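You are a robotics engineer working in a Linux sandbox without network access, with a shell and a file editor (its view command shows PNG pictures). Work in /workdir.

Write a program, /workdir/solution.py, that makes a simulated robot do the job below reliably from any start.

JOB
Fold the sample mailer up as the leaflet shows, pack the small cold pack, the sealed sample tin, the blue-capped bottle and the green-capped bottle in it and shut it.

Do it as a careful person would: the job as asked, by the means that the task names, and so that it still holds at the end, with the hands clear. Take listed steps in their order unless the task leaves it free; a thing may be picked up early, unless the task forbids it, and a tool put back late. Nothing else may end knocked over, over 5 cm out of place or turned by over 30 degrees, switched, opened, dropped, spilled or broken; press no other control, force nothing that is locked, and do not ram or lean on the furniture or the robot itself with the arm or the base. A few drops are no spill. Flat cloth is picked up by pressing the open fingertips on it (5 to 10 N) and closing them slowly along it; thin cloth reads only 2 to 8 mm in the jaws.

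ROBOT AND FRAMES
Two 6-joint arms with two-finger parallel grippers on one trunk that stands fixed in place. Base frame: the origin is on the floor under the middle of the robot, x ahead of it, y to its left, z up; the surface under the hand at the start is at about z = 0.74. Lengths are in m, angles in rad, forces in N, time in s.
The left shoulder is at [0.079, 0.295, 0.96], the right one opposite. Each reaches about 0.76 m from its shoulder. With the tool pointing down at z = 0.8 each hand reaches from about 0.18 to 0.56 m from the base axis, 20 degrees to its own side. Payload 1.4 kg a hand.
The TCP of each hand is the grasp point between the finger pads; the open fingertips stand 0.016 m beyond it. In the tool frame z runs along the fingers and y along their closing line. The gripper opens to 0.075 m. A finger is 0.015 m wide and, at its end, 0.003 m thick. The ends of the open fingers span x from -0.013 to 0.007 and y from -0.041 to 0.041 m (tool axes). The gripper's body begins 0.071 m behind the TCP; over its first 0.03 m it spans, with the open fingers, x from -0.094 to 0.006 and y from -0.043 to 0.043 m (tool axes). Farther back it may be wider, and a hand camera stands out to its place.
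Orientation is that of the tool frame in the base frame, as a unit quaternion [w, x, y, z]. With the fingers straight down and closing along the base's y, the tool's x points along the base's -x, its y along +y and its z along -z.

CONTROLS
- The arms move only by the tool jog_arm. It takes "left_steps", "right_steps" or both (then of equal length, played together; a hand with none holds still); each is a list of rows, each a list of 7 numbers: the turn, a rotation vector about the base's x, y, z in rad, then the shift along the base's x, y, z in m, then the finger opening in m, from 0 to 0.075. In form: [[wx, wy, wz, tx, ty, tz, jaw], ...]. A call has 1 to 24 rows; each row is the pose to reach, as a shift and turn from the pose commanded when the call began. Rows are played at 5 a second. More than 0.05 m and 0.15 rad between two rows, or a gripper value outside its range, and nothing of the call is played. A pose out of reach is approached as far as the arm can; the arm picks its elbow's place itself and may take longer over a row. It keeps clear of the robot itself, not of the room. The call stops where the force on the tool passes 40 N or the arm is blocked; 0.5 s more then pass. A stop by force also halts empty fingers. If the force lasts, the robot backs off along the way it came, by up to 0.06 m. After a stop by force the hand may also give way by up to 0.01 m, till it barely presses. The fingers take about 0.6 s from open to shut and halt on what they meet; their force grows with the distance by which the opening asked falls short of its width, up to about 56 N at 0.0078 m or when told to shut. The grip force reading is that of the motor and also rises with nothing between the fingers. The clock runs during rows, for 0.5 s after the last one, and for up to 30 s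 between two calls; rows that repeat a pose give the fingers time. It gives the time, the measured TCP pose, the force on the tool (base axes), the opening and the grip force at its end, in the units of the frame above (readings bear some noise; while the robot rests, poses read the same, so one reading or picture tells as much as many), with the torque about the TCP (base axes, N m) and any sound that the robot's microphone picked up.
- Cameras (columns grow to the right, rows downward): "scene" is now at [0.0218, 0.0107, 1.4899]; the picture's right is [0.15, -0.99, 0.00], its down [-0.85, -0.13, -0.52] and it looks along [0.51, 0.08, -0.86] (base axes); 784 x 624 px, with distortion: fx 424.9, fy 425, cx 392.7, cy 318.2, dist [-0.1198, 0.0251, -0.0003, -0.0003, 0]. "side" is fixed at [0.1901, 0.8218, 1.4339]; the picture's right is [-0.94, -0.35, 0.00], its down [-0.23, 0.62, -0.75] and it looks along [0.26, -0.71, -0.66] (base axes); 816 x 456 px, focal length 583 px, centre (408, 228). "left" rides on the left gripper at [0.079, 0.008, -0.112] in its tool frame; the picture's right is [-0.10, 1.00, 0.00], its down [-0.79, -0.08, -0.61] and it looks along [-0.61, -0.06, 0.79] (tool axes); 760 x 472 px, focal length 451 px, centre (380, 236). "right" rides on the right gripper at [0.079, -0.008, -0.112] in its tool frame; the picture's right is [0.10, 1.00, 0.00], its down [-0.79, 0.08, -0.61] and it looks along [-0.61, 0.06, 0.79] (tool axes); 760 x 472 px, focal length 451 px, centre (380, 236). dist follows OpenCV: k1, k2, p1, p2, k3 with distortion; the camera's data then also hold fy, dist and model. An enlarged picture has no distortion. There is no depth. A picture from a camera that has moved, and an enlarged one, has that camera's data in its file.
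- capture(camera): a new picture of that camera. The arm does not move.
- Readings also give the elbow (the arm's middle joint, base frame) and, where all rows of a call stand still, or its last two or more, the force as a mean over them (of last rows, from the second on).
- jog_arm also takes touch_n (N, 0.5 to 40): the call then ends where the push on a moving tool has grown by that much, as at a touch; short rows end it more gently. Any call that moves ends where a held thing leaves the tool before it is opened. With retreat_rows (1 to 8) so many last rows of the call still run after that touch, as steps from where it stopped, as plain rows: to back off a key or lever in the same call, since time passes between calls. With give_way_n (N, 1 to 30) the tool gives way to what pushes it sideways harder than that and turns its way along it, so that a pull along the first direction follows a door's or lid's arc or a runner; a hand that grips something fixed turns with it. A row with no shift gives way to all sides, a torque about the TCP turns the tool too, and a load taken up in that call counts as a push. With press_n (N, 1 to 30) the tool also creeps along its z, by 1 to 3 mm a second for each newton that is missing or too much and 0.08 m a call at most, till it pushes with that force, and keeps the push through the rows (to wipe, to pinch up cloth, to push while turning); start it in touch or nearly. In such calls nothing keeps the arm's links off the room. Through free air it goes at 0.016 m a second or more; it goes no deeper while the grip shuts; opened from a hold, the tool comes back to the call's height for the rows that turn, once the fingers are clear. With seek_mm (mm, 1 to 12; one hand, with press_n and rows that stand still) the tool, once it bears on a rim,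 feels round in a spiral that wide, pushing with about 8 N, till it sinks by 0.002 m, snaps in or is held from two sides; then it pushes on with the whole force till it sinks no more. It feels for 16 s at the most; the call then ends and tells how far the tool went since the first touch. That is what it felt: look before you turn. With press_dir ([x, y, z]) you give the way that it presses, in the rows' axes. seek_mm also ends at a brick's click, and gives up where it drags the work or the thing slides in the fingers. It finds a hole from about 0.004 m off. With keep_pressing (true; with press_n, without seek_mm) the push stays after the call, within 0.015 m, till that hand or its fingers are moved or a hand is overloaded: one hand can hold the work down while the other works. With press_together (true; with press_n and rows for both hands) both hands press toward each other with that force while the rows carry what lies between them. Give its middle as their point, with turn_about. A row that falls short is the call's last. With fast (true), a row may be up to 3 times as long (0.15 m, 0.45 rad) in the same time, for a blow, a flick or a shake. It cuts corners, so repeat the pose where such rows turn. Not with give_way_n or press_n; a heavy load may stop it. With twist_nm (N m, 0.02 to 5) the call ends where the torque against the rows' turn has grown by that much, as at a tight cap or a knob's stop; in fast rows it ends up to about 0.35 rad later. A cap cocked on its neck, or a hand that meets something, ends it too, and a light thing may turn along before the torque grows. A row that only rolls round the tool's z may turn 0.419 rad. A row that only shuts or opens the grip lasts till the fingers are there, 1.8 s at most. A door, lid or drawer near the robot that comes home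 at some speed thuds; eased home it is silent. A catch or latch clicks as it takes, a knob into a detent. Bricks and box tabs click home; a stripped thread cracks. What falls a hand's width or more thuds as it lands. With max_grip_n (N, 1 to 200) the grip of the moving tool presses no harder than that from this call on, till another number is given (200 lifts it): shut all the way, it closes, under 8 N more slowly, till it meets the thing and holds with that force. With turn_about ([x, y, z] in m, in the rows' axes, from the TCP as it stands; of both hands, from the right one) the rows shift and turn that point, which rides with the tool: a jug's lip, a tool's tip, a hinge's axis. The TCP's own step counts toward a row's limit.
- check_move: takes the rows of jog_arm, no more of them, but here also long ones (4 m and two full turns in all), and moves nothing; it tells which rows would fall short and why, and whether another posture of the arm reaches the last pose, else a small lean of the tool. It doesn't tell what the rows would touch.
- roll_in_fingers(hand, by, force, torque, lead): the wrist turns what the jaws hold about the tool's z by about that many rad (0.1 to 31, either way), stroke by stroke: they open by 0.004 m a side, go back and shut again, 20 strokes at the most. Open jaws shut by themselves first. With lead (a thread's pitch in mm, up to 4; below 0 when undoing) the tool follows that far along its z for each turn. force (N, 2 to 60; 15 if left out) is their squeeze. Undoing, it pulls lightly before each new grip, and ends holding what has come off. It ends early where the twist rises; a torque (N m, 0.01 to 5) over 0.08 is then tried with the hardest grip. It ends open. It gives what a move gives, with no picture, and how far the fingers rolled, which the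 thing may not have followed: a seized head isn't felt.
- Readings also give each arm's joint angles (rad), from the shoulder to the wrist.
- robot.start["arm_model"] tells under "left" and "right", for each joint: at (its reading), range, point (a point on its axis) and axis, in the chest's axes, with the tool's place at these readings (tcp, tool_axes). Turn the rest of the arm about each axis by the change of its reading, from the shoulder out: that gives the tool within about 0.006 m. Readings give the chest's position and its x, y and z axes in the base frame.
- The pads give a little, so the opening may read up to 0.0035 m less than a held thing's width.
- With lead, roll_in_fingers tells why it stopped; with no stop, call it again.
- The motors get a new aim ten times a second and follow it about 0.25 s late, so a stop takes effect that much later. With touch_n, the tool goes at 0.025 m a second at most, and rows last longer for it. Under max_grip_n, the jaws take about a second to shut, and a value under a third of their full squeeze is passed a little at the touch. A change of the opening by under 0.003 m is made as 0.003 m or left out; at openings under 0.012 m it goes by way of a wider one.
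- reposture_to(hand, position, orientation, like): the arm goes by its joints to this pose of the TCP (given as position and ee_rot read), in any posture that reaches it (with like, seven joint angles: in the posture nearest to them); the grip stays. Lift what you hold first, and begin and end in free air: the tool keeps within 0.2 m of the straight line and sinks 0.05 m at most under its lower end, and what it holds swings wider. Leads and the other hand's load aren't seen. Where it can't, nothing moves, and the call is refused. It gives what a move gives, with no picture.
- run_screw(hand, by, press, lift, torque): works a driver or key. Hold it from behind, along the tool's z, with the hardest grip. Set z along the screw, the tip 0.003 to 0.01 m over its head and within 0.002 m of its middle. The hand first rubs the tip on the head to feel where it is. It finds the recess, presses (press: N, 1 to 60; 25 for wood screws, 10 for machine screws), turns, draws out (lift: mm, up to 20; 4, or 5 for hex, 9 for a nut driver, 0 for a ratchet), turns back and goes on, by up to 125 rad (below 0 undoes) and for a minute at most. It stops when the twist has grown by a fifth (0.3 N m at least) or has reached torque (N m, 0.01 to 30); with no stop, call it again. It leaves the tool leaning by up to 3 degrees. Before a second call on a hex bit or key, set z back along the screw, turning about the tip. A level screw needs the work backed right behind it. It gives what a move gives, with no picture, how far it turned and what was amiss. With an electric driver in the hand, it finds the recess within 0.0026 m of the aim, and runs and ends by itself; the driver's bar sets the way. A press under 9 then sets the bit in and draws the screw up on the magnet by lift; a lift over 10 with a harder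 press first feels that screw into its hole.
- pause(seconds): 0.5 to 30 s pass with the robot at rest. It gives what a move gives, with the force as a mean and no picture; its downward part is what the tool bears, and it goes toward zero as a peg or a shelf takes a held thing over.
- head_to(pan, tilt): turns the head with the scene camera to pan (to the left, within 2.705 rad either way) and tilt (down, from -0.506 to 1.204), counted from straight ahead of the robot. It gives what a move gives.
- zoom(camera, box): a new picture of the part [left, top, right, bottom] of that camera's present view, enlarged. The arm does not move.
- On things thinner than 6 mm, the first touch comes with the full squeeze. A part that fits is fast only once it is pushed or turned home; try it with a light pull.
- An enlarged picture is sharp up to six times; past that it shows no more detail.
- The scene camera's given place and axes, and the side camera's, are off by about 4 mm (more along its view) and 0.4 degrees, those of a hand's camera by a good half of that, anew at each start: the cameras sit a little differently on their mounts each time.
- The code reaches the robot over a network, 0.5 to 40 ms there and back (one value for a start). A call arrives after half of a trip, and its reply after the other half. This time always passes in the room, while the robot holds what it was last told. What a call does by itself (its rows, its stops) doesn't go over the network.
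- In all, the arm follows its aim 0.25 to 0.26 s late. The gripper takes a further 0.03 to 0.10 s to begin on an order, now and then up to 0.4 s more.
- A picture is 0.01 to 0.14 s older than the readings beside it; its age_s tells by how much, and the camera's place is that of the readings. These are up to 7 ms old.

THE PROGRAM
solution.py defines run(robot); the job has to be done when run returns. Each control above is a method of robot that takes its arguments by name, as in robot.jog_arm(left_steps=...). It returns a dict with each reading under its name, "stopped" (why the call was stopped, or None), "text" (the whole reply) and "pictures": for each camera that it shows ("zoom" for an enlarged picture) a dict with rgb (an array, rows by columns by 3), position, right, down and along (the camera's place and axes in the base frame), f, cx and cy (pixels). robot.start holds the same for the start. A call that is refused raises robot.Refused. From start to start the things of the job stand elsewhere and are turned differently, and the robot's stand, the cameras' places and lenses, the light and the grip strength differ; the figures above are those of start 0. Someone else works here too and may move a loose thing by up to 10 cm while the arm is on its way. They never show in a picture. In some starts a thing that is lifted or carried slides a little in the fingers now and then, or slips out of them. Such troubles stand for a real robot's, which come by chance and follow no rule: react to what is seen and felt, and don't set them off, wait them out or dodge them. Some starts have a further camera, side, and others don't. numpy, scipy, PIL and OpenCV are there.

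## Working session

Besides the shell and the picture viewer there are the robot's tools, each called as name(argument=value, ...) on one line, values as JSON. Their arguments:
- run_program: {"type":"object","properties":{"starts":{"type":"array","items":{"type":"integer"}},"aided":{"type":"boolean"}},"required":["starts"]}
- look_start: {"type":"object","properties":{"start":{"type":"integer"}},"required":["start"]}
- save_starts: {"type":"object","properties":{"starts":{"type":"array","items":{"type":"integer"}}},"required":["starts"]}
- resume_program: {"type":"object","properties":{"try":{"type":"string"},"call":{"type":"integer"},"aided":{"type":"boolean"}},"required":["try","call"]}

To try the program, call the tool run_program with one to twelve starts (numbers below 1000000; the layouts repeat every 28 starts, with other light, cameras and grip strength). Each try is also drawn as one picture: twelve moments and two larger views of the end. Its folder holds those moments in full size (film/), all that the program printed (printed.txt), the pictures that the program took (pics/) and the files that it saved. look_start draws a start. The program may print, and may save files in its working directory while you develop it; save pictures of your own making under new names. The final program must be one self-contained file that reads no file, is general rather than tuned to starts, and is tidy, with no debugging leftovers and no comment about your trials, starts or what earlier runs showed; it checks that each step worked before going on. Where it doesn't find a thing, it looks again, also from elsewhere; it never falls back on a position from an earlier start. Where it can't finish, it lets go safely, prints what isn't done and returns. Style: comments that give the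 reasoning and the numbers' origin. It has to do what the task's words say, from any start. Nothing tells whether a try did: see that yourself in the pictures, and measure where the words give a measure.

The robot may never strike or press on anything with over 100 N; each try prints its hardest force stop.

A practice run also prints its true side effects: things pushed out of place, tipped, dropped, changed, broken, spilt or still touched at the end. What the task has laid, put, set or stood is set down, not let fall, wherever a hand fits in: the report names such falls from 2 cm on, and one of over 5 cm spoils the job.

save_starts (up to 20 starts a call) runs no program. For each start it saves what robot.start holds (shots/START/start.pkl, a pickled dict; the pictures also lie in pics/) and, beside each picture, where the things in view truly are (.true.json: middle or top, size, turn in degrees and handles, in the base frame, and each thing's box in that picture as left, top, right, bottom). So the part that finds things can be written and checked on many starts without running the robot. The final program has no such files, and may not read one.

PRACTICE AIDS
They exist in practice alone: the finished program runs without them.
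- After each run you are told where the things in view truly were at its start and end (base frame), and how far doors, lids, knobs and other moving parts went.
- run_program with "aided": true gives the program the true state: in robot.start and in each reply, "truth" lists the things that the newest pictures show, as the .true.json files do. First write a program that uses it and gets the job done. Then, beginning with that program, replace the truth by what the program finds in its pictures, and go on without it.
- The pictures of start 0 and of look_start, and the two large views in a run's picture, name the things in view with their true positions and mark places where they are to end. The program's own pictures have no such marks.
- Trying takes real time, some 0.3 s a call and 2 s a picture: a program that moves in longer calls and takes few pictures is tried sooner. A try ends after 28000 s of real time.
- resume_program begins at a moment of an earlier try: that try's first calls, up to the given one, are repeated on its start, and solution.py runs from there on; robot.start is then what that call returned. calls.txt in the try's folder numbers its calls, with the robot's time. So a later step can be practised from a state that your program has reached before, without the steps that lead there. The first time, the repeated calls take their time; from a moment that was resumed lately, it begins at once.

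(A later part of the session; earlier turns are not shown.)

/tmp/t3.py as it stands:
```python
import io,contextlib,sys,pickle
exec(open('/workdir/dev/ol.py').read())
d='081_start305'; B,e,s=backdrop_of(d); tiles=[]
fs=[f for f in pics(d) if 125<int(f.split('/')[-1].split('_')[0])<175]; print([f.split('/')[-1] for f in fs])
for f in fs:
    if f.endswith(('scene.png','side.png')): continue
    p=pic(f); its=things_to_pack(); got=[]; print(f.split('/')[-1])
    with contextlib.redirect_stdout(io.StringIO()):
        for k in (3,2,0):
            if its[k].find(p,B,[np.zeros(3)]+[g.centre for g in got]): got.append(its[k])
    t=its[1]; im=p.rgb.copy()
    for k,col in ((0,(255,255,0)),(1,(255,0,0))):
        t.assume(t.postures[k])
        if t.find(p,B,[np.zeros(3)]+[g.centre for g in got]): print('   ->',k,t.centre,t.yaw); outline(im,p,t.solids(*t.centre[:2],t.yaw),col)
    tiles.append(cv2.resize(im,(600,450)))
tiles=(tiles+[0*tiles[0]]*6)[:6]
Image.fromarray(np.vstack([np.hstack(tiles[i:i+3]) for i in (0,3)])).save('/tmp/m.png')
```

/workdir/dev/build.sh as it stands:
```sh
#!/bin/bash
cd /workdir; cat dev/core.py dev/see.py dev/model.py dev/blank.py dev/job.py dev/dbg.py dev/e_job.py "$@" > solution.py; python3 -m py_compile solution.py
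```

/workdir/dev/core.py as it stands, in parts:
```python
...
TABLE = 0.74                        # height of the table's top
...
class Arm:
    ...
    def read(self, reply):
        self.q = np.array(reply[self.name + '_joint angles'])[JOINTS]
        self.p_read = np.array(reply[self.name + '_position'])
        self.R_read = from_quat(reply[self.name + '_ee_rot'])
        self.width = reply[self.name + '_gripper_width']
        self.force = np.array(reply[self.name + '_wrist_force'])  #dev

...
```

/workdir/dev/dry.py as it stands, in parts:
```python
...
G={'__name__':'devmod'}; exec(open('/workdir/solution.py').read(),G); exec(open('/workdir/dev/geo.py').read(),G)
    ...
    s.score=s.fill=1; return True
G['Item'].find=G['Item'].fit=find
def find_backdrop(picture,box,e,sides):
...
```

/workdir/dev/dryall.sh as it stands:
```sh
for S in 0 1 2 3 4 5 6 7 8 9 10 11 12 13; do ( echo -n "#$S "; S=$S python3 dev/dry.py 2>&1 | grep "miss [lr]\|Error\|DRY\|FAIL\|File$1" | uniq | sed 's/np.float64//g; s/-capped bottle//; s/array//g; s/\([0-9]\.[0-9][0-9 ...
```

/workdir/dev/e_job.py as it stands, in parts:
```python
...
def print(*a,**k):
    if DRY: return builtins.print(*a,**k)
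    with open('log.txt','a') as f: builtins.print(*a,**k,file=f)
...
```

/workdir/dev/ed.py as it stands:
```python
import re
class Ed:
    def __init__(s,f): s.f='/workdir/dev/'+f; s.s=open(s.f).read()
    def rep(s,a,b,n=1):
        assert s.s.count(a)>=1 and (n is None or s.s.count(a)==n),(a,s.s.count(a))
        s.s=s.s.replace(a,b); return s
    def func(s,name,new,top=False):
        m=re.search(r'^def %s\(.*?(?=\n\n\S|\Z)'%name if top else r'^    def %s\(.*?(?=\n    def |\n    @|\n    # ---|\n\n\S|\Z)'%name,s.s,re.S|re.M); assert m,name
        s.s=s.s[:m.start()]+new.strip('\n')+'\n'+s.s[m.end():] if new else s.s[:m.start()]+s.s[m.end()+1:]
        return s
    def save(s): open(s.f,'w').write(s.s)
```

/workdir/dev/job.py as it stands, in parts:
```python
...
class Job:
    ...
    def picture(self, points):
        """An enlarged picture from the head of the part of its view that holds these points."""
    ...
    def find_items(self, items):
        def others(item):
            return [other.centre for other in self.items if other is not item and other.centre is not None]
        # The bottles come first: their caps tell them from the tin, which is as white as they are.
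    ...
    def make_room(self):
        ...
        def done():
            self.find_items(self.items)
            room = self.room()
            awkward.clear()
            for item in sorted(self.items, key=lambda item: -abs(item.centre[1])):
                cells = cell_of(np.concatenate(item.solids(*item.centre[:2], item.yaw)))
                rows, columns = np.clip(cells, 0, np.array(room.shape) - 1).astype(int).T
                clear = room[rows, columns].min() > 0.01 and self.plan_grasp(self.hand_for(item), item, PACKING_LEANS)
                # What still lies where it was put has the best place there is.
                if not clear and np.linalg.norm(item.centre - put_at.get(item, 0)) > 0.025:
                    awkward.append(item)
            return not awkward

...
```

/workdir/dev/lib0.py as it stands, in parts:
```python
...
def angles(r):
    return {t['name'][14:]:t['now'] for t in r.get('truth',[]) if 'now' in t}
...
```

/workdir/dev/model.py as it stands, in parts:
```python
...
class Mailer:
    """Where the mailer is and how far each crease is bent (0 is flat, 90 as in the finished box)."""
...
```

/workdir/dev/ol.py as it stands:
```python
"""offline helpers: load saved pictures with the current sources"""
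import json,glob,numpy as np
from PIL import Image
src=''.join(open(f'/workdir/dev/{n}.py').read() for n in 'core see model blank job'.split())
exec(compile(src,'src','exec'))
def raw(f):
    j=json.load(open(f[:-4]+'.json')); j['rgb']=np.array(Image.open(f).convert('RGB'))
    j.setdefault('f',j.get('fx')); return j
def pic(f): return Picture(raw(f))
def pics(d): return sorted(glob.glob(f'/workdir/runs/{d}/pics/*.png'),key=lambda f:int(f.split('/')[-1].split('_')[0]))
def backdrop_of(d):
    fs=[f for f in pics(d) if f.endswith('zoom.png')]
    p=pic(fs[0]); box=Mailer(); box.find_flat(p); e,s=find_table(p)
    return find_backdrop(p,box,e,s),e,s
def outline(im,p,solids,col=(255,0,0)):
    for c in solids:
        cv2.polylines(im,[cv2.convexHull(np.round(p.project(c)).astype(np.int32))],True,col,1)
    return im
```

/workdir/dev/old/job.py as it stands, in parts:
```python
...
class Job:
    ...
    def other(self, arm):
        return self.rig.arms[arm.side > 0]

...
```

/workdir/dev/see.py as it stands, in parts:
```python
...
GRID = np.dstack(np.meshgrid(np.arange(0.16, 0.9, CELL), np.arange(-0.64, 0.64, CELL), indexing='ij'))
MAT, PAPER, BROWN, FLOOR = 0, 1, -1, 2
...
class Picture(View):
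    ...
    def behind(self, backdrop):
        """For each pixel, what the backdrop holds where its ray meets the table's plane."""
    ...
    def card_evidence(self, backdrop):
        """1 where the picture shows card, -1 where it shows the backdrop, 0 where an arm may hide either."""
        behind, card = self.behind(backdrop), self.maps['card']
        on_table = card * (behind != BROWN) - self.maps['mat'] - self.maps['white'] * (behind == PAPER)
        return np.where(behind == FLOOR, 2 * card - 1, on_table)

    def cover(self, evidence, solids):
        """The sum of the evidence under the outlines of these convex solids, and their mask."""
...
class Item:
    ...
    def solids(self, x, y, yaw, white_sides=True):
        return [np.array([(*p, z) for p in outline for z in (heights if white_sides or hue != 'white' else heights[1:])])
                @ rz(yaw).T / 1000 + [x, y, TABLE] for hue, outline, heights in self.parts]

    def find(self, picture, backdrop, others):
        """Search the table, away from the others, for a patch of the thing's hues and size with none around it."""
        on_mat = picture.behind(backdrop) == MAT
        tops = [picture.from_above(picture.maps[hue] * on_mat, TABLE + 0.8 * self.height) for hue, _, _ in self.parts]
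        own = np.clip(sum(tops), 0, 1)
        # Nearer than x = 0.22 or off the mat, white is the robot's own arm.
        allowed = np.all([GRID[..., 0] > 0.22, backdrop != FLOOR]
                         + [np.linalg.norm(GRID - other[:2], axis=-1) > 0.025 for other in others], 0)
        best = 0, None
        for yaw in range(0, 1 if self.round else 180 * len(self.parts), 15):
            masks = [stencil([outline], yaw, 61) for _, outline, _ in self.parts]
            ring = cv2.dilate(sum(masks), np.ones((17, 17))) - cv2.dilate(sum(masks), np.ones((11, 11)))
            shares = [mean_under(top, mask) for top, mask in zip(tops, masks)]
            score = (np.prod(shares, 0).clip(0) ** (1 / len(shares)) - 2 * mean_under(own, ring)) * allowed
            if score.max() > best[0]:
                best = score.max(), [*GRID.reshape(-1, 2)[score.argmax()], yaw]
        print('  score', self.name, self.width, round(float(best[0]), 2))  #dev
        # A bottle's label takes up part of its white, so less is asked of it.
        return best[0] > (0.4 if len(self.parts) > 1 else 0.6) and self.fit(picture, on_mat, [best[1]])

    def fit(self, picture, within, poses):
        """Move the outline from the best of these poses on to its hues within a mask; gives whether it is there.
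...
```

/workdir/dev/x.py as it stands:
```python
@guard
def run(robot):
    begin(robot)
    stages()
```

View /tmp/m.png

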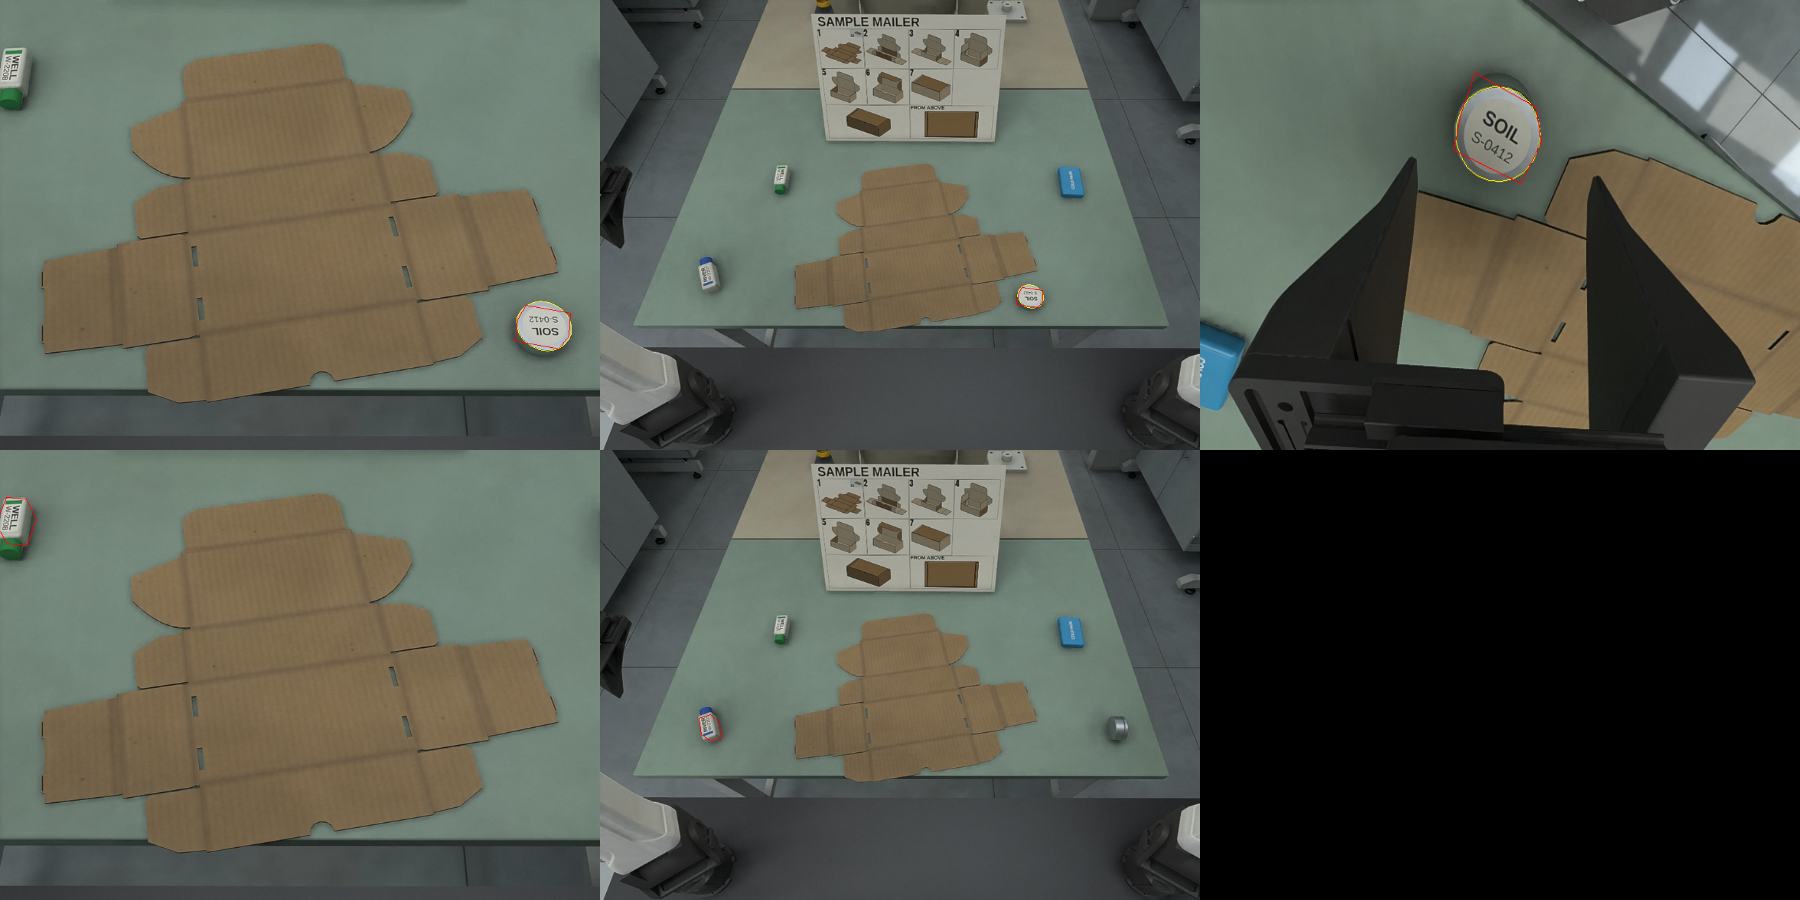

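```bash
cd /workdir; python3 - <<'EOF'
import sys; sys.path.insert(0,'dev')
from ed import Ed
e=Ed('see.py')
e.rep('''    def find(self, picture, backdrop, others):
        """Search the table, away from the others, for a patch of the thing's hues and size with none around it."""
        on_mat = picture.behind(backdrop) == MAT
''','''    def find(self, picture, backdrop, others):
        """Search the table, outside the others' solids, for a patch of the thing's hues with none around it."""
        on_mat = (picture.behind(backdrop) == MAT) & (picture.cover(picture.light, others)[1] == 0)
''')
e.rep('''        allowed = np.all([GRID[..., 0] > 0.22, backdrop != FLOOR]
                         + [np.linalg.norm(GRID - other[:2], axis=-1) > 0.025 for other in others], 0)
''','''        allowed = (GRID[..., 0] > 0.22) & (backdrop != FLOOR)
''')
e.rep('''    def find(self, picture''','''    def last_seen(self):
        return [] if self.centre is None else self.solids(*self.centre[:2], self.yaw)

    def find(self, picture''')
e.save()
e=Ed('job.py')
e.rep("return [other.centre for other in self.items if other is not item and other.centre is not None]","return [solid for other in self.items if other is not item for solid in other.last_seen()]")
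e.rep("item.solids(*item.centre[:2], item.yaw)","item.last_seen()",2)
e.save()
s=open('/tmp/t3.py').read().replace("[np.zeros(3)]+[g.centre for g in got]","sum((g.last_seen() for g in got),[])")
open('/tmp/t3.py','w').write(s)
EOF
python3 /tmp/t3.py | tail -9
```

```text
   -> 1 [ 0.280375 -0.1885    0.74    ] 96.0
150_zoom.png
  score sample tin 0.05 0.03
  score sample tin 0.022 0.06
151_zoom.png
  score sample tin 0.05 0.31
  score sample tin 0.022 0.62
  fill sample tin 0.27
   -> 1 [ 0.3185   -0.367375  0.74    ] 169.5
```

```bash
cd /workdir; python3 - <<'EOF'
import sys; sys.path.insert(0,'dev')
from ed import Ed
e=Ed('see.py')
e.rep('''        # A bottle's label takes up part of its white, so less is asked of it.
        return best[0] > (0.4 if len(self.parts) > 1 else 0.6) and''','''        # More is asked of the round tin, as a white bottle fills half of its outline too.
        return best[0] > (0.6 if self.round else 0.4) and''')
e.save()
EOF
ls runs/081_start24/pics | awk -F_ '$1>440 && $1<620' | tr '\n' ' '
cat > /tmp/t4.py <<'EOF'
import io,contextlib,sys,pickle
exec(open('/workdir/dev/ol.py').read())
d='081_start24'; B,e,s=backdrop_of(d); tiles=[]
fs=[f for f in pics(d) if 440<int(f.split('/')[-1].split('_')[0])<620 and f.endswith('zoom.png')][:9]
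box=Mailer(); box.origin=np.array([np.clip(e+0.08,.43,.46),0,TABLE])
P=['right outer wall','right wall top','right inner wall']
for f in fs:
    p=pic(f)
    box.angles.update({'front wall':90,'back wall':90,'lid':-15,'left outer wall':90,'left wall top':87,'left inner wall':93,**{k:88 for k in box.angles if k.endswith('ear')},**dict(zip(P,(90,87,93)))})
    for _ in range(1+(f==fs[0])): q=box.fit(p,p.card_evidence(B),['back wall','lid']+P)
    print(f.split('/')[-1],round(q,2),box.origin.round(3),round(box.yaw),[round(box.angles[k]) for k in ['back wall','lid']+P])
    tiles.append(cv2.resize(outline(p.rgb.copy(),p,box.solids()),(600,450)))
tiles=(tiles+[0*tiles[0]]*9)[:9]
Image.fromarray(np.vstack([np.hstack(tiles[i:i+3]) for i in (0,3,6)])).save('/tmp/m.png')
EOF
python3 /tmp/t4.py
```

```text
455_zoom.json 455_zoom.png 463_zoom.json 463_zoom.png 500_zoom.json 500_zoom.png 506_zoom.json 506_zoom.png 549_zoom.json 549_zoom.png 581_zoom.json 581_zoom.png 613_zoom.json 613_zoom.png 455_zoom.png 0.87 [ 0.428 -0.005  0.74 ] 0 [55, 36, 0, 0, 0]
463_zoom.png 0.82 [ 0.428 -0.005  0.74 ] 0 [56, 35, 0, 0, 0]
500_zoom.png 0.67 [ 0.427 -0.001  0.74 ] 0 [82, 2, 91, 87, 93]
506_zoom.png 0.8 [ 0.427 -0.001  0.74 ] 0 [59, 31, 91, 87, 93]
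549_zoom.png 0.76 [0.445 0.018 0.74 ] 2 [84, 5, 33, 71, 90]
581_zoom.png 0.76 [ 0.421 -0.002  0.74 ] 0 [62, 29, 14, 71, 102]
613_zoom.png 0.79 [ 0.421 -0.     0.74 ] 0 [60, 30, 8, 71, 101]
```

View /tmp/m.png

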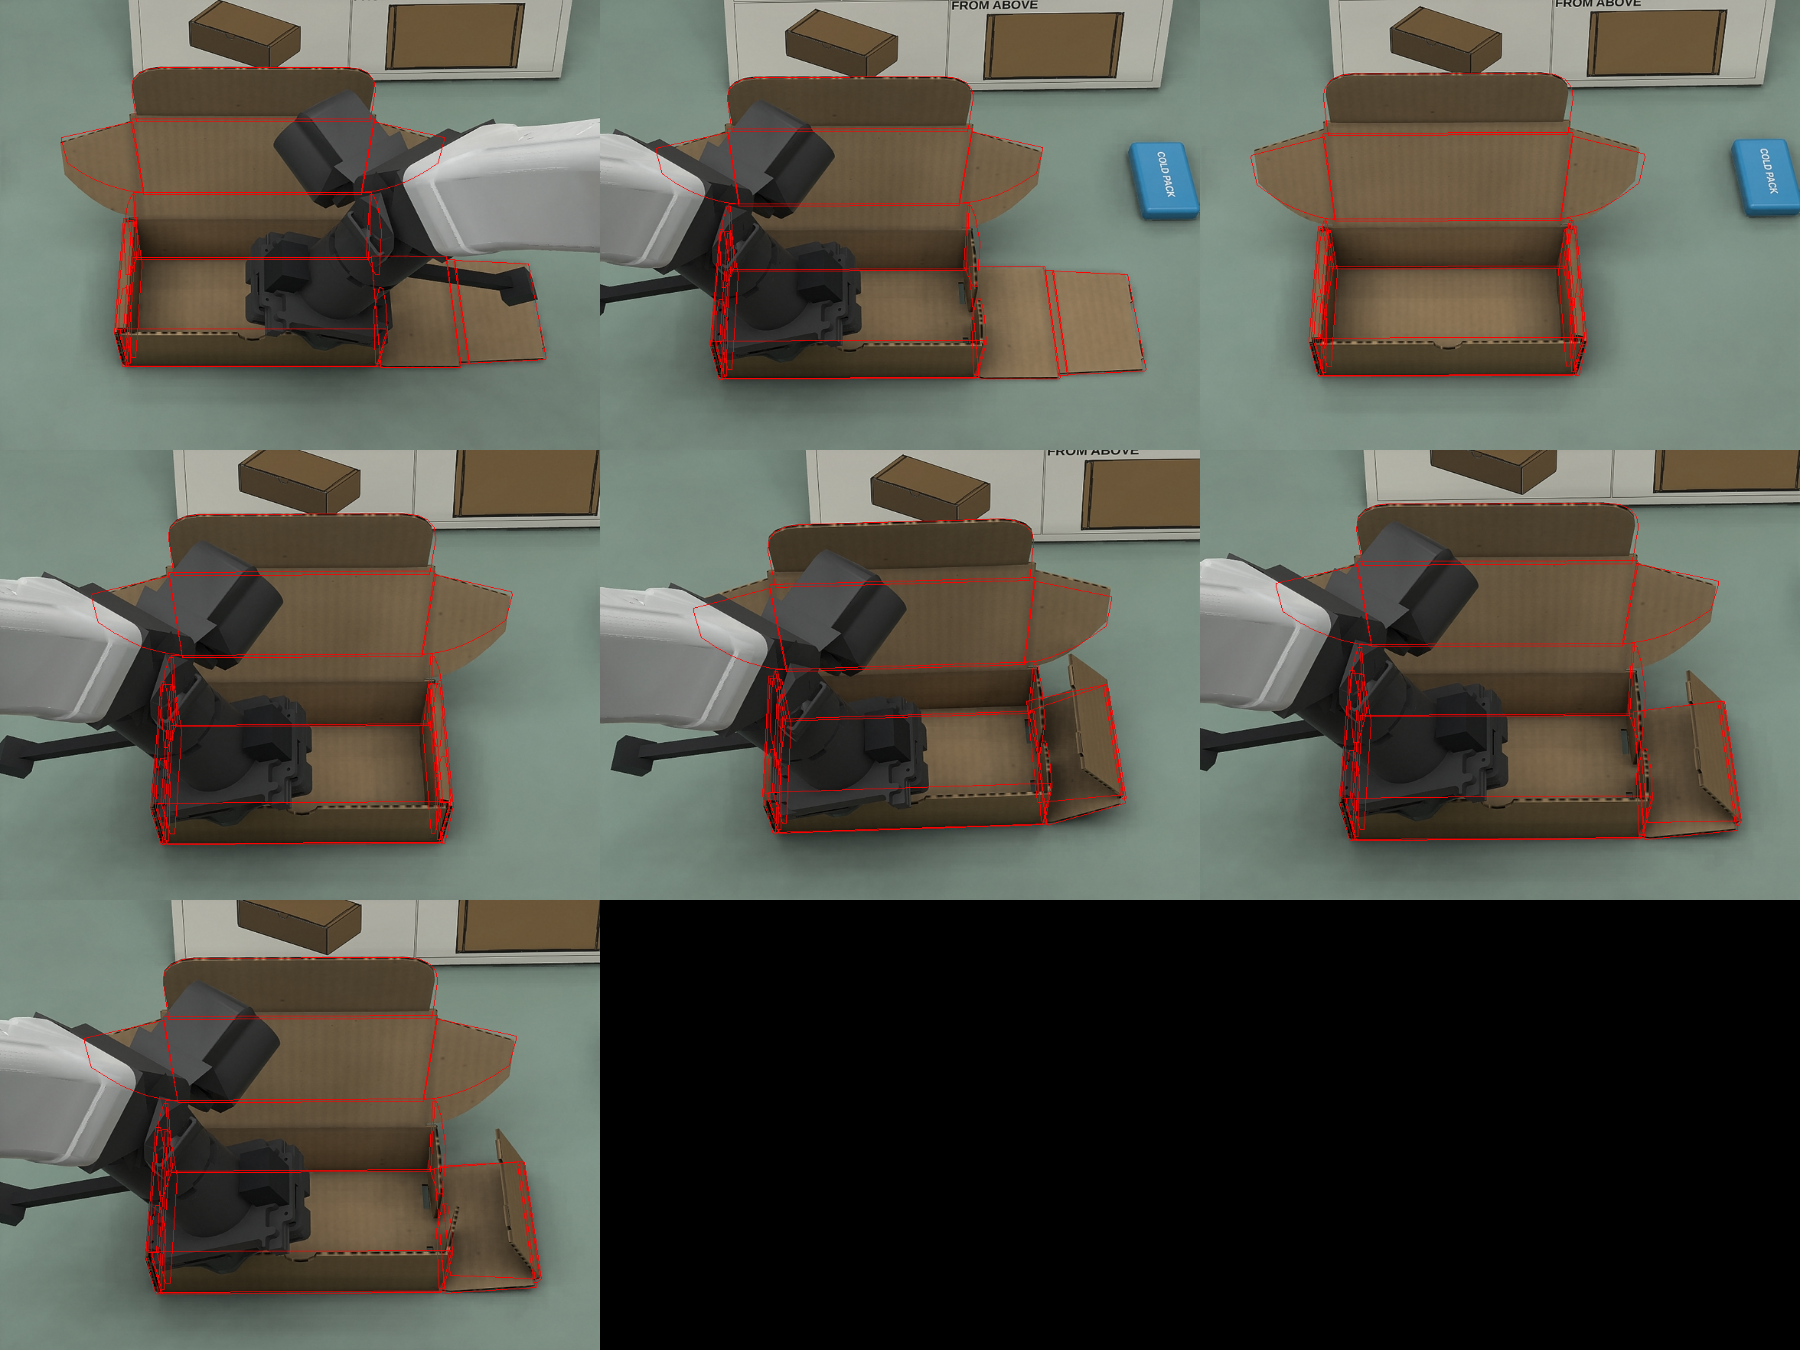

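```bash
cd /workdir; python3 - <<'EOF'
s=open('dev/dry.py').read()
s=s.replace("G['Item'].find=G['Item'].fit=find","G['Item'].find=G['Item'].fit=find; G['Job'].at_berth=lambda s,i: True; G['Picture'].behind=(lambda f: lambda s,b: f(s,b) if hasattr(s,'light') else 0)(G['Picture'].behind)")
open('dev/dry.py','w').write(s)
EOF
dev/build.sh dev/x.py; time python3 dev/dry.py 2>&1 | grep -E "DRY|dry time|Error|FAILED|DONE|miss|line" | head -30
```

```text
DONE
DONE
dry time 1083 calls 569
real	0m21.893s
user	0m21.974s
sys	0m0.120s
```

run_program(starts=[24,301,305,15,23,400], aided=true)

```text
start 24: the program ran to its end; ended at 1270 s after 689 calls; force stops 0; side effects: none; picture: runs/082_start24/film.png
truly, at the start (base frame, m): sample mailer middle [0.347, -0.057, 0.741], turned -66.0 degrees; small cold pack middle [0.559, -0.291, 0.749], turned -164.0 degrees; sample mailer inside top [0.351, -0.056, 0.743], turned -66.0 degrees; sealed sample tin middle [0.398, -0.446, 0.751], turned -22.0 degrees; blue-capped bottle middle [0.371, 0.261, 0.753], turned -82.0 degrees; green-capped bottle middle [0.524, 0.183, 0.753], turned 93.0 degrees; sample mailer left outer wall middle [0.293, 0.067, 0.741], turned to -0.0 degrees (shut 90.0, open 0.0); sample mailer left back ear middle [0.375, 0.09, 0.741], turned to 0.0 degrees (shut 90.0, open 0.0); sample mailer left wall top middle [0.278, 0.1, 0.741], turned to 0.0 degrees (shut 90.0, open 0.0); sample mailer right inner wall middle [0.43, -0.247, 0.741], turned to 0.0 degrees (shut 90.0, open 0.0); sample mailer right wall top middle [0.415, -0.215, 0.741], turned to 0.0 degrees (shut 90.0, open 0.0); sample mailer left inner wall middle [0.264, 0.132, 0.741], turned to 0.0 degrees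 (shut 90.0, open 0.0); sample mailer right front ear middle [0.318, -0.205, 0.741], turned to -0.0 degrees (shut 90.0, open 0.0); sample mailer right outer wall middle [0.401, -0.182, 0.741], turned to -0.0 degrees (shut 90.0, open 0.0); sample mailer left front ear middle [0.219, 0.022, 0.741], turned to -0.0 degrees (shut 90.0, open 0.0); sample mailer left lid wing middle [0.458, 0.117, 0.741], turned to 0.0 degrees (shut 90.0, open 0.0)
truly, at the end (base frame, m): sample mailer middle [0.423, -0.001, 0.741], turned -89.0 degrees; small cold pack middle [0.432, -0.028, 0.752], turned -178.0 degrees; sample mailer inside top [0.427, -0.001, 0.743], turned -89.0 degrees; sealed sample tin middle [0.427, 0.022, 0.754], turned 1.0 degrees; blue-capped bottle middle [0.427, -0.068, 0.756], turned 0.0 degrees; green-capped bottle middle [0.429, 0.067, 0.756], turned -179.0 degrees; sample mailer right wall top middle [0.425, -0.101, 0.807], turned to 89.5 degrees (shut 90.0, open 0.0); sample mailer right front ear middle [0.395, -0.102, 0.773], turned to 89.5 degrees (shut 90.0, open 0.0); sample mailer left wall top middle [0.421, 0.099, 0.807], turned to 89.7 degrees (shut 90.0, open 0.0); sample mailer right outer wall middle [0.425, -0.105, 0.774], turned to 89.6 degrees (shut 90.0, open 0.0); sample mailer left front ear middle [0.391, 0.098, 0.773], turned to 89.5 degrees (shut 90.0, open 0.0); sample mailer right inner wall middle [0.425, -0.098, 0.775], turned to 89.8 degrees (shut 90.0, open 0.0); sample mailer left outer wall middle [0.421, 0.102, 0.774], turned to 89.6 degrees (shut 90.0, open 0.0); sample mailer right lid wing middle [0.426, -0.093, 0.78], turned to 89.5 degrees (shut 90.0, open 0.0)
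truly, parts that move: sample mailer left outer wall turns from 90 (shut) to 0 (open) degrees: -0 at the start, -0.1 to 90.4 on the way, 89.6 at the end; sample mailer left back ear turns from 90 (shut) to 0 (open) degrees: 0 at the start, -42.7 to 147.4 on the way, 89.5 at the end; sample mailer left wall top turns from 90 (shut) to 0 (open) degrees: 0 at the start, -0.1 to 98 on the way, 89.7 at the end; sample mailer right inner wall turns from 90 (shut) to 0 (open) degrees: 0 at the start, -0.1 to 106.8 on the way, 89.8 at the end; sample mailer right wall top turns from 90 (shut) to 0 (open) degrees: 0 at the start, 0 to 99.5 on the way, 89.5 at the end; sample mailer left inner wall turns from 90 (shut) to 0 (open) degrees: 0 at the start, 0 to 111 on the way, 89.6 at the end; sample mailer right front ear turns from 90 (shut) to 0 (open) degrees: -0 at the start, -74.6 to 143.9 on the way, 89.5 at the end; sample mailer right outer wall turns from 90 (shut) to 0 (open) degrees: -0 at the start, -0 to 90.4 on the way, 89.6 at the end
DONE

start 301: the program ran to its end; ended at 1247 s after 680 calls; force stops 0; side effects: none; picture: runs/082_start301/film.png
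truly, at the start (base frame, m): sample mailer middle [0.395, -0.074, 0.741], turned -94.0 degrees; small cold pack middle [0.509, -0.423, 0.749], turned -117.0 degrees; sample mailer inside top [0.399, -0.074, 0.743], turned -94.0 degrees; sealed sample tin middle [0.357, -0.401, 0.751], turned -38.0 degrees; blue-capped bottle middle [0.371, 0.256, 0.753], turned 127.0 degrees; green-capped bottle middle [0.465, 0.243, 0.753], turned -45.0 degrees; sample mailer left front ear middle [0.32, 0.056, 0.741], turned to -0.0 degrees (shut 90.0, open 0.0); sample mailer left outer wall middle [0.406, 0.062, 0.741], turned to -0.0 degrees (shut 90.0, open 0.0); sample mailer left wall top middle [0.408, 0.098, 0.741], turned to 0.0 degrees (shut 90.0, open 0.0); sample mailer left inner wall middle [0.411, 0.133, 0.741], turned to 0.0 degrees (shut 90.0, open 0.0); sample mailer front wall middle [0.309, -0.067, 0.741], turned to 0.0 degrees (shut 90.0, open 0.0); sample mailer right front ear middle [0.301, -0.191, 0.741], turned to -0.0 degrees (shut 90.0, open 0.0); sample mailer right outer wall middle [0.385, -0.209, 0.741], turned to -0.0 degrees (shut 90.0, open 0.0); sample mailer right wall top middle [0.382, -0.245, 0.741], turned to 0.0 degrees (shut 90.0, open 0.0); sample mailer left back ear middle [0.489, 0.043, 0.741], turned to 0.0 degrees (shut 90.0, open 0.0); sample mailer right inner wall middle [0.38, -0.28, 0.741], turned to 0.0 degrees (shut 90.0, open 0.0)
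truly, at the end (base frame, m): sample mailer middle [0.434, 0.006, 0.741], turned -89.0 degrees; small cold pack middle [0.442, -0.022, 0.752], turned 179.0 degrees; sample mailer inside top [0.438, 0.006, 0.743], turned -89.0 degrees; sealed sample tin middle [0.445, 0.029, 0.754], turned -18.0 degrees; blue-capped bottle middle [0.43, -0.06, 0.756], turned 179.0 degrees; green-capped bottle middle [0.434, 0.075, 0.756], turned 1.0 degrees; sample mailer left wall top middle [0.432, 0.106, 0.807], turned to 90.2 degrees (shut 90.0, open 0.0); sample mailer right wall top middle [0.436, -0.094, 0.807], turned to 89.9 degrees (shut 90.0, open 0.0); sample mailer left front ear middle [0.402, 0.105, 0.773], turned to 89.5 degrees (shut 90.0, open 0.0); sample mailer left outer wall middle [0.432, 0.109, 0.774], turned to 89.6 degrees (shut 90.0, open 0.0); sample mailer right front ear middle [0.405, -0.095, 0.773], turned to 89.5 degrees (shut 90.0, open 0.0); sample mailer right outer wall middle [0.436, -0.098, 0.774], turned to 89.6 degrees (shut 90.0, open 0.0); sample mailer left inner wall middle [0.432, 0.102, 0.775], turned to 89.1 degrees (shut 90.0, open 0.0); sample mailer left lid wing middle [0.434, 0.098, 0.78], turned to 89.4 degrees (shut 90.0, open 0.0)
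truly, parts that move: sample mailer left front ear turns from 90 (shut) to 0 (open) degrees: -0 at the start, -73.8 to 145.8 on the way, 89.5 at the end; sample mailer left outer wall turns from 90 (shut) to 0 (open) degrees: -0 at the start, -0 to 90.4 on the way, 89.6 at the end; sample mailer left wall top turns from 90 (shut) to 0 (open) degrees: 0 at the start, 0 to 99.5 on the way, 90.2 at the end; sample mailer left inner wall turns from 90 (shut) to 0 (open) degrees: 0 at the start, -0.1 to 107.8 on the way, 89.1 at the end; sample mailer front wall turns from 90 (shut) to 0 (open) degrees: 0 at the start, 0 to 159.8 on the way, 89.3 at the end; sample mailer right front ear turns from 90 (shut) to 0 (open) degrees: -0 at the start, -73.8 to 146.5 on the way, 89.5 at the end; sample mailer right outer wall turns from 90 (shut) to 0 (open) degrees: -0 at the start, -0 to 90.4 on the way, 89.6 at the end; sample mailer right wall top turns from 90 (shut) to 0 (open) degrees: 0 at the start, 0 to 99.3 on the way, 89.9 at the end
DONE

start 305: the program ran to its end; ended at 1275 s after 702 calls; force stops 0; side effects: none; picture: runs/082_start305/film.png
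truly, at the start (base frame, m): sample mailer middle [0.353, 0.024, 0.741], turned -80.0 degrees; small cold pack middle [0.408, -0.313, 0.749], turned 69.0 degrees; sample mailer inside top [0.357, 0.025, 0.743], turned -80.0 degrees; sealed sample tin middle [0.285, -0.193, 0.751], turned 90.0 degrees; blue-capped bottle middle [0.419, 0.274, 0.753], turned 69.0 degrees; green-capped bottle middle [0.557, 0.339, 0.753], turned 155.0 degrees; sample mailer right front ear middle [0.291, -0.113, 0.741], turned to -0.0 degrees (shut 90.0, open 0.0); sample mailer right outer wall middle [0.377, -0.11, 0.741], turned to -0.0 degrees (shut 90.0, open 0.0); sample mailer right wall top middle [0.383, -0.145, 0.741], turned to 0.0 degrees (shut 90.0, open 0.0); sample mailer right inner wall middle [0.389, -0.18, 0.741], turned to 0.0 degrees (shut 90.0, open 0.0); sample mailer front wall middle [0.268, 0.009, 0.741], turned to 0.0 degrees (shut 90.0, open 0.0); sample mailer right back ear middle [0.458, -0.083, 0.741], turned to 0.0 degrees (shut 90.0, open 0.0); sample mailer back wall middle [0.438, 0.039, 0.741], turned to -0.0 degrees (shut 90.0, open 0.0); sample mailer right lid wing middle [0.542, -0.06, 0.741], turned to 0.0 degrees (shut 90.0, open 0.0); sample mailer left front ear middle [0.247, 0.131, 0.741], turned to -0.0 degrees (shut 90.0, open 0.0); sample mailer lid middle [0.522, 0.054, 0.741], turned to -0.0 degrees (shut 90.0, open 0.0)
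truly, at the end (base frame, m): sample mailer middle [0.424, -0.007, 0.741], turned -91.0 degrees; small cold pack middle [0.432, -0.036, 0.752], turned -1.0 degrees; sample mailer inside top [0.428, -0.007, 0.743], turned -91.0 degrees; sealed sample tin middle [0.439, 0.015, 0.754], turned 64.0 degrees; blue-capped bottle middle [0.43, -0.075, 0.756], turned -1.0 degrees; green-capped bottle middle [0.438, 0.061, 0.756], turned -179.0 degrees; sample mailer right wall top middle [0.423, -0.108, 0.807], turned to 90.3 degrees (shut 90.0, open 0.0); sample mailer right front ear middle [0.392, -0.107, 0.773], turned to 89.5 degrees (shut 90.0, open 0.0); sample mailer right outer wall middle [0.423, -0.111, 0.774], turned to 89.6 degrees (shut 90.0, open 0.0); sample mailer right inner wall middle [0.423, -0.104, 0.775], turned to 89.1 degrees (shut 90.0, open 0.0); sample mailer right lid wing middle [0.424, -0.099, 0.78], turned to 90.5 degrees (shut 90.0, open 0.0); sample mailer left wall top middle [0.426, 0.093, 0.807], turned to 90.2 degrees (shut 90.0, open 0.0); sample mailer right back ear middle [0.452, -0.108, 0.772], turned to 89.5 degrees (shut 90.0, open 0.0); sample mailer left front ear middle [0.395, 0.093, 0.773], turned to 89.5 degrees (shut 90.0, open 0.0)
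truly, parts that move: sample mailer right front ear turns from 90 (shut) to 0 (open) degrees: -0 at the start, -73.1 to 145.3 on the way, 89.5 at the end; sample mailer right outer wall turns from 90 (shut) to 0 (open) degrees: -0 at the start, -0 to 90.4 on the way, 89.6 at the end; sample mailer right wall top turns from 90 (shut) to 0 (open) degrees: 0 at the start, 0 to 99.4 on the way, 90.3 at the end; sample mailer right inner wall turns from 90 (shut) to 0 (open) degrees: 0 at the start, -0.1 to 103.8 on the way, 89.1 at the end; sample mailer front wall turns from 90 (shut) to 0 (open) degrees: 0 at the start, 0 to 159.5 on the way, 89.4 at the end; sample mailer right back ear turns from 90 (shut) to 0 (open) degrees: 0 at the start, -74.8 to 145.6 on the way, 89.5 at the end; sample mailer back wall turns from 90 (shut) to 0 (open) degrees: -0 at the start, -0.1 to 160.1 on the way, 91 at the end; sample mailer right lid wing turns from 90 (shut) to 0 (open) degrees: 0 at the start, -6.4 to 157.2 on the way, 90.5 at the end
DONE

start 15: the program ran to its end; ended at 1245 s after 680 calls; force stops 0; side effects: none; picture: runs/082_start15/film.png
truly, at the start (base frame, m): sample mailer middle [0.437, 0.049, 0.741], turned -109.0 degrees; small cold pack middle [0.55, -0.334, 0.749], turned 143.0 degrees; sample mailer inside top [0.441, 0.047, 0.743], turned -109.0 degrees; sealed sample tin middle [0.392, -0.266, 0.751], turned -170.0 degrees; blue-capped bottle middle [0.364, 0.338, 0.753], turned 157.0 degrees; green-capped bottle middle [0.552, 0.348, 0.753], turned 91.0 degrees; sample mailer right wall top middle [0.381, -0.114, 0.741], turned to 0.0 degrees (shut 90.0, open 0.0); sample mailer right inner wall middle [0.37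, -0.147, 0.741], turned to 0.0 degrees (shut 90.0, open 0.0); sample mailer right front ear middle [0.316, -0.041, 0.741], turned to -0.0 degrees (shut 90.0, open 0.0); sample mailer right outer wall middle [0.393, -0.08, 0.741], turned to -0.0 degrees (shut 90.0, open 0.0); sample mailer front wall middle [0.355, 0.077, 0.741], turned to 0.0 degrees (shut 90.0, open 0.0); sample mailer right back ear middle [0.477, -0.096, 0.741], turned to 0.0 degrees (shut 90.0, open 0.0); sample mailer left front ear middle [0.396, 0.193, 0.741], turned to -0.0 degrees (shut 90.0, open 0.0); sample mailer left outer wall middle [0.481, 0.177, 0.741], turned to -0.0 degrees (shut 90.0, open 0.0); sample mailer back wall middle [0.519, 0.021, 0.741], turned to -0.0 degrees (shut 90.0, open 0.0); sample mailer right lid wing middle [0.561, -0.117, 0.741], turned to 0.0 degrees (shut 90.0, open 0.0)
truly, at the end (base frame, m): sample mailer middle [0.444, 0.0, 0.741], turned -88.0 degrees; small cold pack middle [0.451, -0.024, 0.752], turned -179.0 degrees; sample mailer inside top [0.448, 0.0, 0.743], turned -88.0 degrees; sealed sample tin middle [0.451, 0.026, 0.754], turned -176.0 degrees; blue-capped bottle middle [0.458, -0.067, 0.756], turned 180.0 degrees; green-capped bottle middle [0.449, 0.067, 0.756], turned -178.0 degrees; sample mailer right wall top middle [0.447, -0.1, 0.806], turned to 90.6 degrees (shut 90.0, open 0.0); sample mailer left wall top middle [0.441, 0.1, 0.806], turned to 90.7 degrees (shut 90.0, open 0.0); sample mailer right front ear middle [0.417, -0.101, 0.773], turned to 89.5 degrees (shut 90.0, open 0.0); sample mailer left front ear middle [0.41, 0.099, 0.773], turned to 89.5 degrees (shut 90.0, open 0.0); sample mailer right outer wall middle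 [0.447, -0.104, 0.774], turned to 89.6 degrees (shut 90.0, open 0.0); sample mailer left outer wall middle [0.44, 0.103, 0.774], turned to 89.6 degrees (shut 90.0, open 0.0)
truly, parts that move: sample mailer right wall top turns from 90 (shut) to 0 (open) degrees: 0 at the start, 0 to 99.5 on the way, 90.6 at the end; sample mailer right inner wall turns from 90 (shut) to 0 (open) degrees: 0 at the start, -0.1 to 99.2 on the way, 88.8 at the end; sample mailer right front ear turns from 90 (shut) to 0 (open) degrees: -0 at the start, -71.9 to 144.5 on the way, 89.5 at the end; sample mailer right outer wall turns from 90 (shut) to 0 (open) degrees: -0 at the start, -0 to 90.4 on the way, 89.6 at the end; sample mailer front wall turns from 90 (shut) to 0 (open) degrees: 0 at the start, 0 to 159.2 on the way, 89.4 at the end; sample mailer right back ear turns from 90 (shut) to 0 (open) degrees: 0 at the start, -71.1 to 148.4 on the way, 89.5 at the end; sample mailer left front ear turns from 90 (shut) to 0 (open) degrees: -0 at the start, -71.9 to 147 on the way, 89.5 at the end; sample mailer left outer wall turns from 90 (shut) to 0 (open) degrees: -0 at the start, -0.5 to 90.4 on the way, 89.6 at the end
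DONE

start 23: the program ran to its end; ended at 1327 s after 740 calls; force stops 0; side effects: none; picture: runs/082_start23/film.png
truly, at the start (base frame, m): sample mailer middle [0.336, -0.022, 0.741], turned -140.0 degrees; small cold pack middle [0.505, -0.315, 0.749], turned 17.0 degrees; sample mailer inside top [0.339, -0.025, 0.743], turned -140.0 degrees; sealed sample tin middle [0.279, -0.296, 0.751], turned -109.0 degrees; blue-capped bottle middle [0.259, 0.283, 0.753], turned -39.0 degrees; green-capped bottle middle [0.421, 0.367, 0.753], turned 65.0 degrees; sample mailer left front ear middle [0.377, 0.123, 0.741], turned to -0.0 degrees (shut 90.0, open 0.0); sample mailer front wall middle [0.281, 0.044, 0.741], turned to 0.0 degrees (shut 90.0, open 0.0); sample mailer right outer wall middle [0.232, -0.109, 0.741], turned to -0.0 degrees (shut 90.0, open 0.0); sample mailer right wall top middle [0.205, -0.132, 0.741], turned to -0.0 degrees (shut 90.0, open 0.0); sample mailer left outer wall middle [0.441, 0.066, 0.741], turned to -0.0 degrees (shut 90.0, open 0.0); sample mailer right back ear middle [0.296, -0.166, 0.741], turned to 0.0 degrees (shut 90.0, open 0.0); sample mailer right front ear middle [0.187, -0.036, 0.741], turned to -0.0 degrees (shut 90.0, open 0.0); sample mailer right inner wall middle [0.178, -0.155, 0.741], turned to -0.0 degrees (shut 90.0, open 0.0); sample mailer left wall top middle [0.468, 0.089, 0.741], turned to 0.0 degrees (shut 90.0, open 0.0); sample mailer back wall middle [0.392, -0.088, 0.741], turned to -0.0 degrees (shut 90.0, open 0.0)
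truly, at the end (base frame, m): sample mailer middle [0.42, -0.004, 0.741], turned -89.0 degrees; small cold pack middle [0.42, -0.028, 0.752], turned -4.0 degrees; sample mailer inside top [0.424, -0.003, 0.743], turned -89.0 degrees; sealed sample tin middle [0.429, 0.023, 0.754], turned -109.0 degrees; blue-capped bottle middle [0.422, -0.069, 0.756], turned -1.0 degrees; green-capped bottle middle [0.424, 0.066, 0.756], turned 1.0 degrees; sample mailer right wall top middle [0.421, -0.104, 0.807], turned to 90.0 degrees (shut 90.0, open 0.0); sample mailer right front ear middle [0.391, -0.104, 0.773], turned to 89.5 degrees (shut 90.0, open 0.0); sample mailer left wall top middle [0.418, 0.097, 0.807], turned to 90.1 degrees (shut 90.0, open 0.0); sample mailer right outer wall middle [0.422, -0.107, 0.774], turned to 89.6 degrees (shut 90.0, open 0.0); sample mailer left front ear middle [0.387, 0.096, 0.773], turned to 89.5 degrees (shut 90.0, open 0.0); sample mailer left outer wall middle [0.418, 0.1, 0.774], turned to 89.6 degrees (shut 90.0, open 0.0); sample mailer right inner wall middle [0.421, -0.1, 0.775], turned to 89.3 degrees (shut 90.0, open 0.0); sample mailer right lid wing middle [0.423, -0.096, 0.78], turned to 89.4 degrees (shut 90.0, open 0.0)
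truly, parts that move: sample mailer left front ear turns from 90 (shut) to 0 (open) degrees: -0 at the start, -75.5 to 147 on the way, 89.5 at the end; sample mailer front wall turns from 90 (shut) to 0 (open) degrees: 0 at the start, 0 to 160.3 on the way, 89.4 at the end; sample mailer right outer wall turns from 90 (shut) to 0 (open) degrees: -0 at the start, -0 to 90.4 on the way, 89.6 at the end; sample mailer right wall top turns from 90 (shut) to 0 (open) degrees: -0 at the start, -0 to 99.5 on the way, 90 at the end; sample mailer left outer wall turns from 90 (shut) to 0 (open) degrees: -0 at the start, -0 to 90.4 on the way, 89.6 at the end; sample mailer right back ear turns from 90 (shut) to 0 (open) degrees: 0 at the start, -75.1 to 145.5 on the way, 89.5 at the end; sample mailer right front ear turns from 90 (shut) to 0 (open) degrees: -0 at the start, -75.5 to 145.1 on the way, 89.5 at the end; sample mailer right inner wall turns from 90 (shut) to 0 (open) degrees: -0 at the start, -0.1 to 108.9 on the way, 89.3 at the end
DONE

start 400: the program ran to its end; ended at 1217 s after 670 calls; force stops 0; side effects: none; picture: runs/082_start400/film.png
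truly, at the start (base frame, m): sample mailer middle [0.461, 0.104, 0.741], turned -92.0 degrees; small cold pack middle [0.652, -0.218, 0.749], turned 175.0 degrees; sample mailer inside top [0.465, 0.103, 0.743], turned -92.0 degrees; sealed sample tin middle [0.456, -0.261, 0.751], turned 123.0 degrees; blue-capped bottle middle [0.618, 0.433, 0.753], turned 19.0 degrees; green-capped bottle middle [0.472, 0.456, 0.753], turned -164.0 degrees; sample mailer right front ear middle [0.372, -0.018, 0.741], turned to -0.0 degrees (shut 90.0, open 0.0); sample mailer right inner wall middle [0.455, -0.104, 0.741], turned to 0.0 degrees (shut 90.0, open 0.0); sample mailer right wall top middle [0.456, -0.068, 0.741], turned to 0.0 degrees (shut 90.0, open 0.0); sample mailer right outer wall middle [0.457, -0.032, 0.741], turned to -0.0 degrees (shut 90.0, open 0.0); sample mailer front wall middle [0.375, 0.106, 0.741], turned to -0.0 degrees (shut 90.0, open 0.0); sample mailer right back ear middle [0.542, -0.023, 0.741], turned to 0.0 degrees (shut 90.0, open 0.0); sample mailer back wall middle [0.547, 0.101, 0.741], turned to -0.0 degrees (shut 90.0, open 0.0); sample mailer right lid wing middle [0.629, -0.017, 0.741], turned to 0.0 degrees (shut 90.0, open 0.0); sample mailer left front ear middle [0.379, 0.23, 0.741], turned to -0.0 degrees (shut 90.0, open 0.0); sample mailer left inner wall middle [0.467, 0.311, 0.741], turned to 0.0 degrees (shut 90.0, open 0.0)
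truly, at the end (base frame, m): sample mailer middle [0.454, -0.004, 0.741], turned -88.0 degrees; small cold pack middle [0.463, -0.031, 0.752], turned 179.0 degrees; sample mailer inside top [0.458, -0.004, 0.743], turned -88.0 degrees; sealed sample tin middle [0.463, 0.019, 0.754], turned 115.0 degrees; blue-capped bottle middle [0.462, -0.07, 0.756], turned -1.0 degrees; green-capped bottle middle [0.464, 0.064, 0.756], turned -178.0 degrees; sample mailer right wall top middle [0.457, -0.104, 0.807], turned to 90.1 degrees (shut 90.0, open 0.0); sample mailer left wall top middle [0.451, 0.096, 0.807], turned to 89.6 degrees (shut 90.0, open 0.0); sample mailer right front ear middle [0.426, -0.105, 0.773], turned to 89.5 degrees (shut 90.0, open 0.0); sample mailer left front ear middle [0.42, 0.095, 0.773], turned to 89.5 degrees (shut 90.0, open 0.0)
truly, parts that move: sample mailer right front ear turns from 90 (shut) to 0 (open) degrees: -0 at the start, -75.8 to 146.8 on the way, 89.5 at the end; sample mailer right inner wall turns from 90 (shut) to 0 (open) degrees: 0 at the start, -0.1 to 111.4 on the way, 89.3 at the end; sample mailer right wall top turns from 90 (shut) to 0 (open) degrees: 0 at the start, 0 to 99.5 on the way, 90.1 at the end; sample mailer right outer wall turns from 90 (shut) to 0 (open) degrees: -0 at the start, -0 to 90.4 on the way, 89.6 at the end; sample mailer front wall turns from 90 (shut) to 0 (open) degrees: -0 at the start, -0 to 160.4 on the way, 89.3 at the end; sample mailer right back ear turns from 90 (shut) to 0 (open) degrees: 0 at the start, -73.2 to 145.7 on the way, 89.5 at the end; sample mailer back wall turns from 90 (shut) to 0 (open) degrees: -0 at the start, -0.2 to 159.6 on the way, 91.1 at the end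; sample mailer right lid wing turns from 90 (shut) to 0 (open) degrees: 0 at the start, -6.3 to 156.4 on the way, 90.1 at the end
DONE
```

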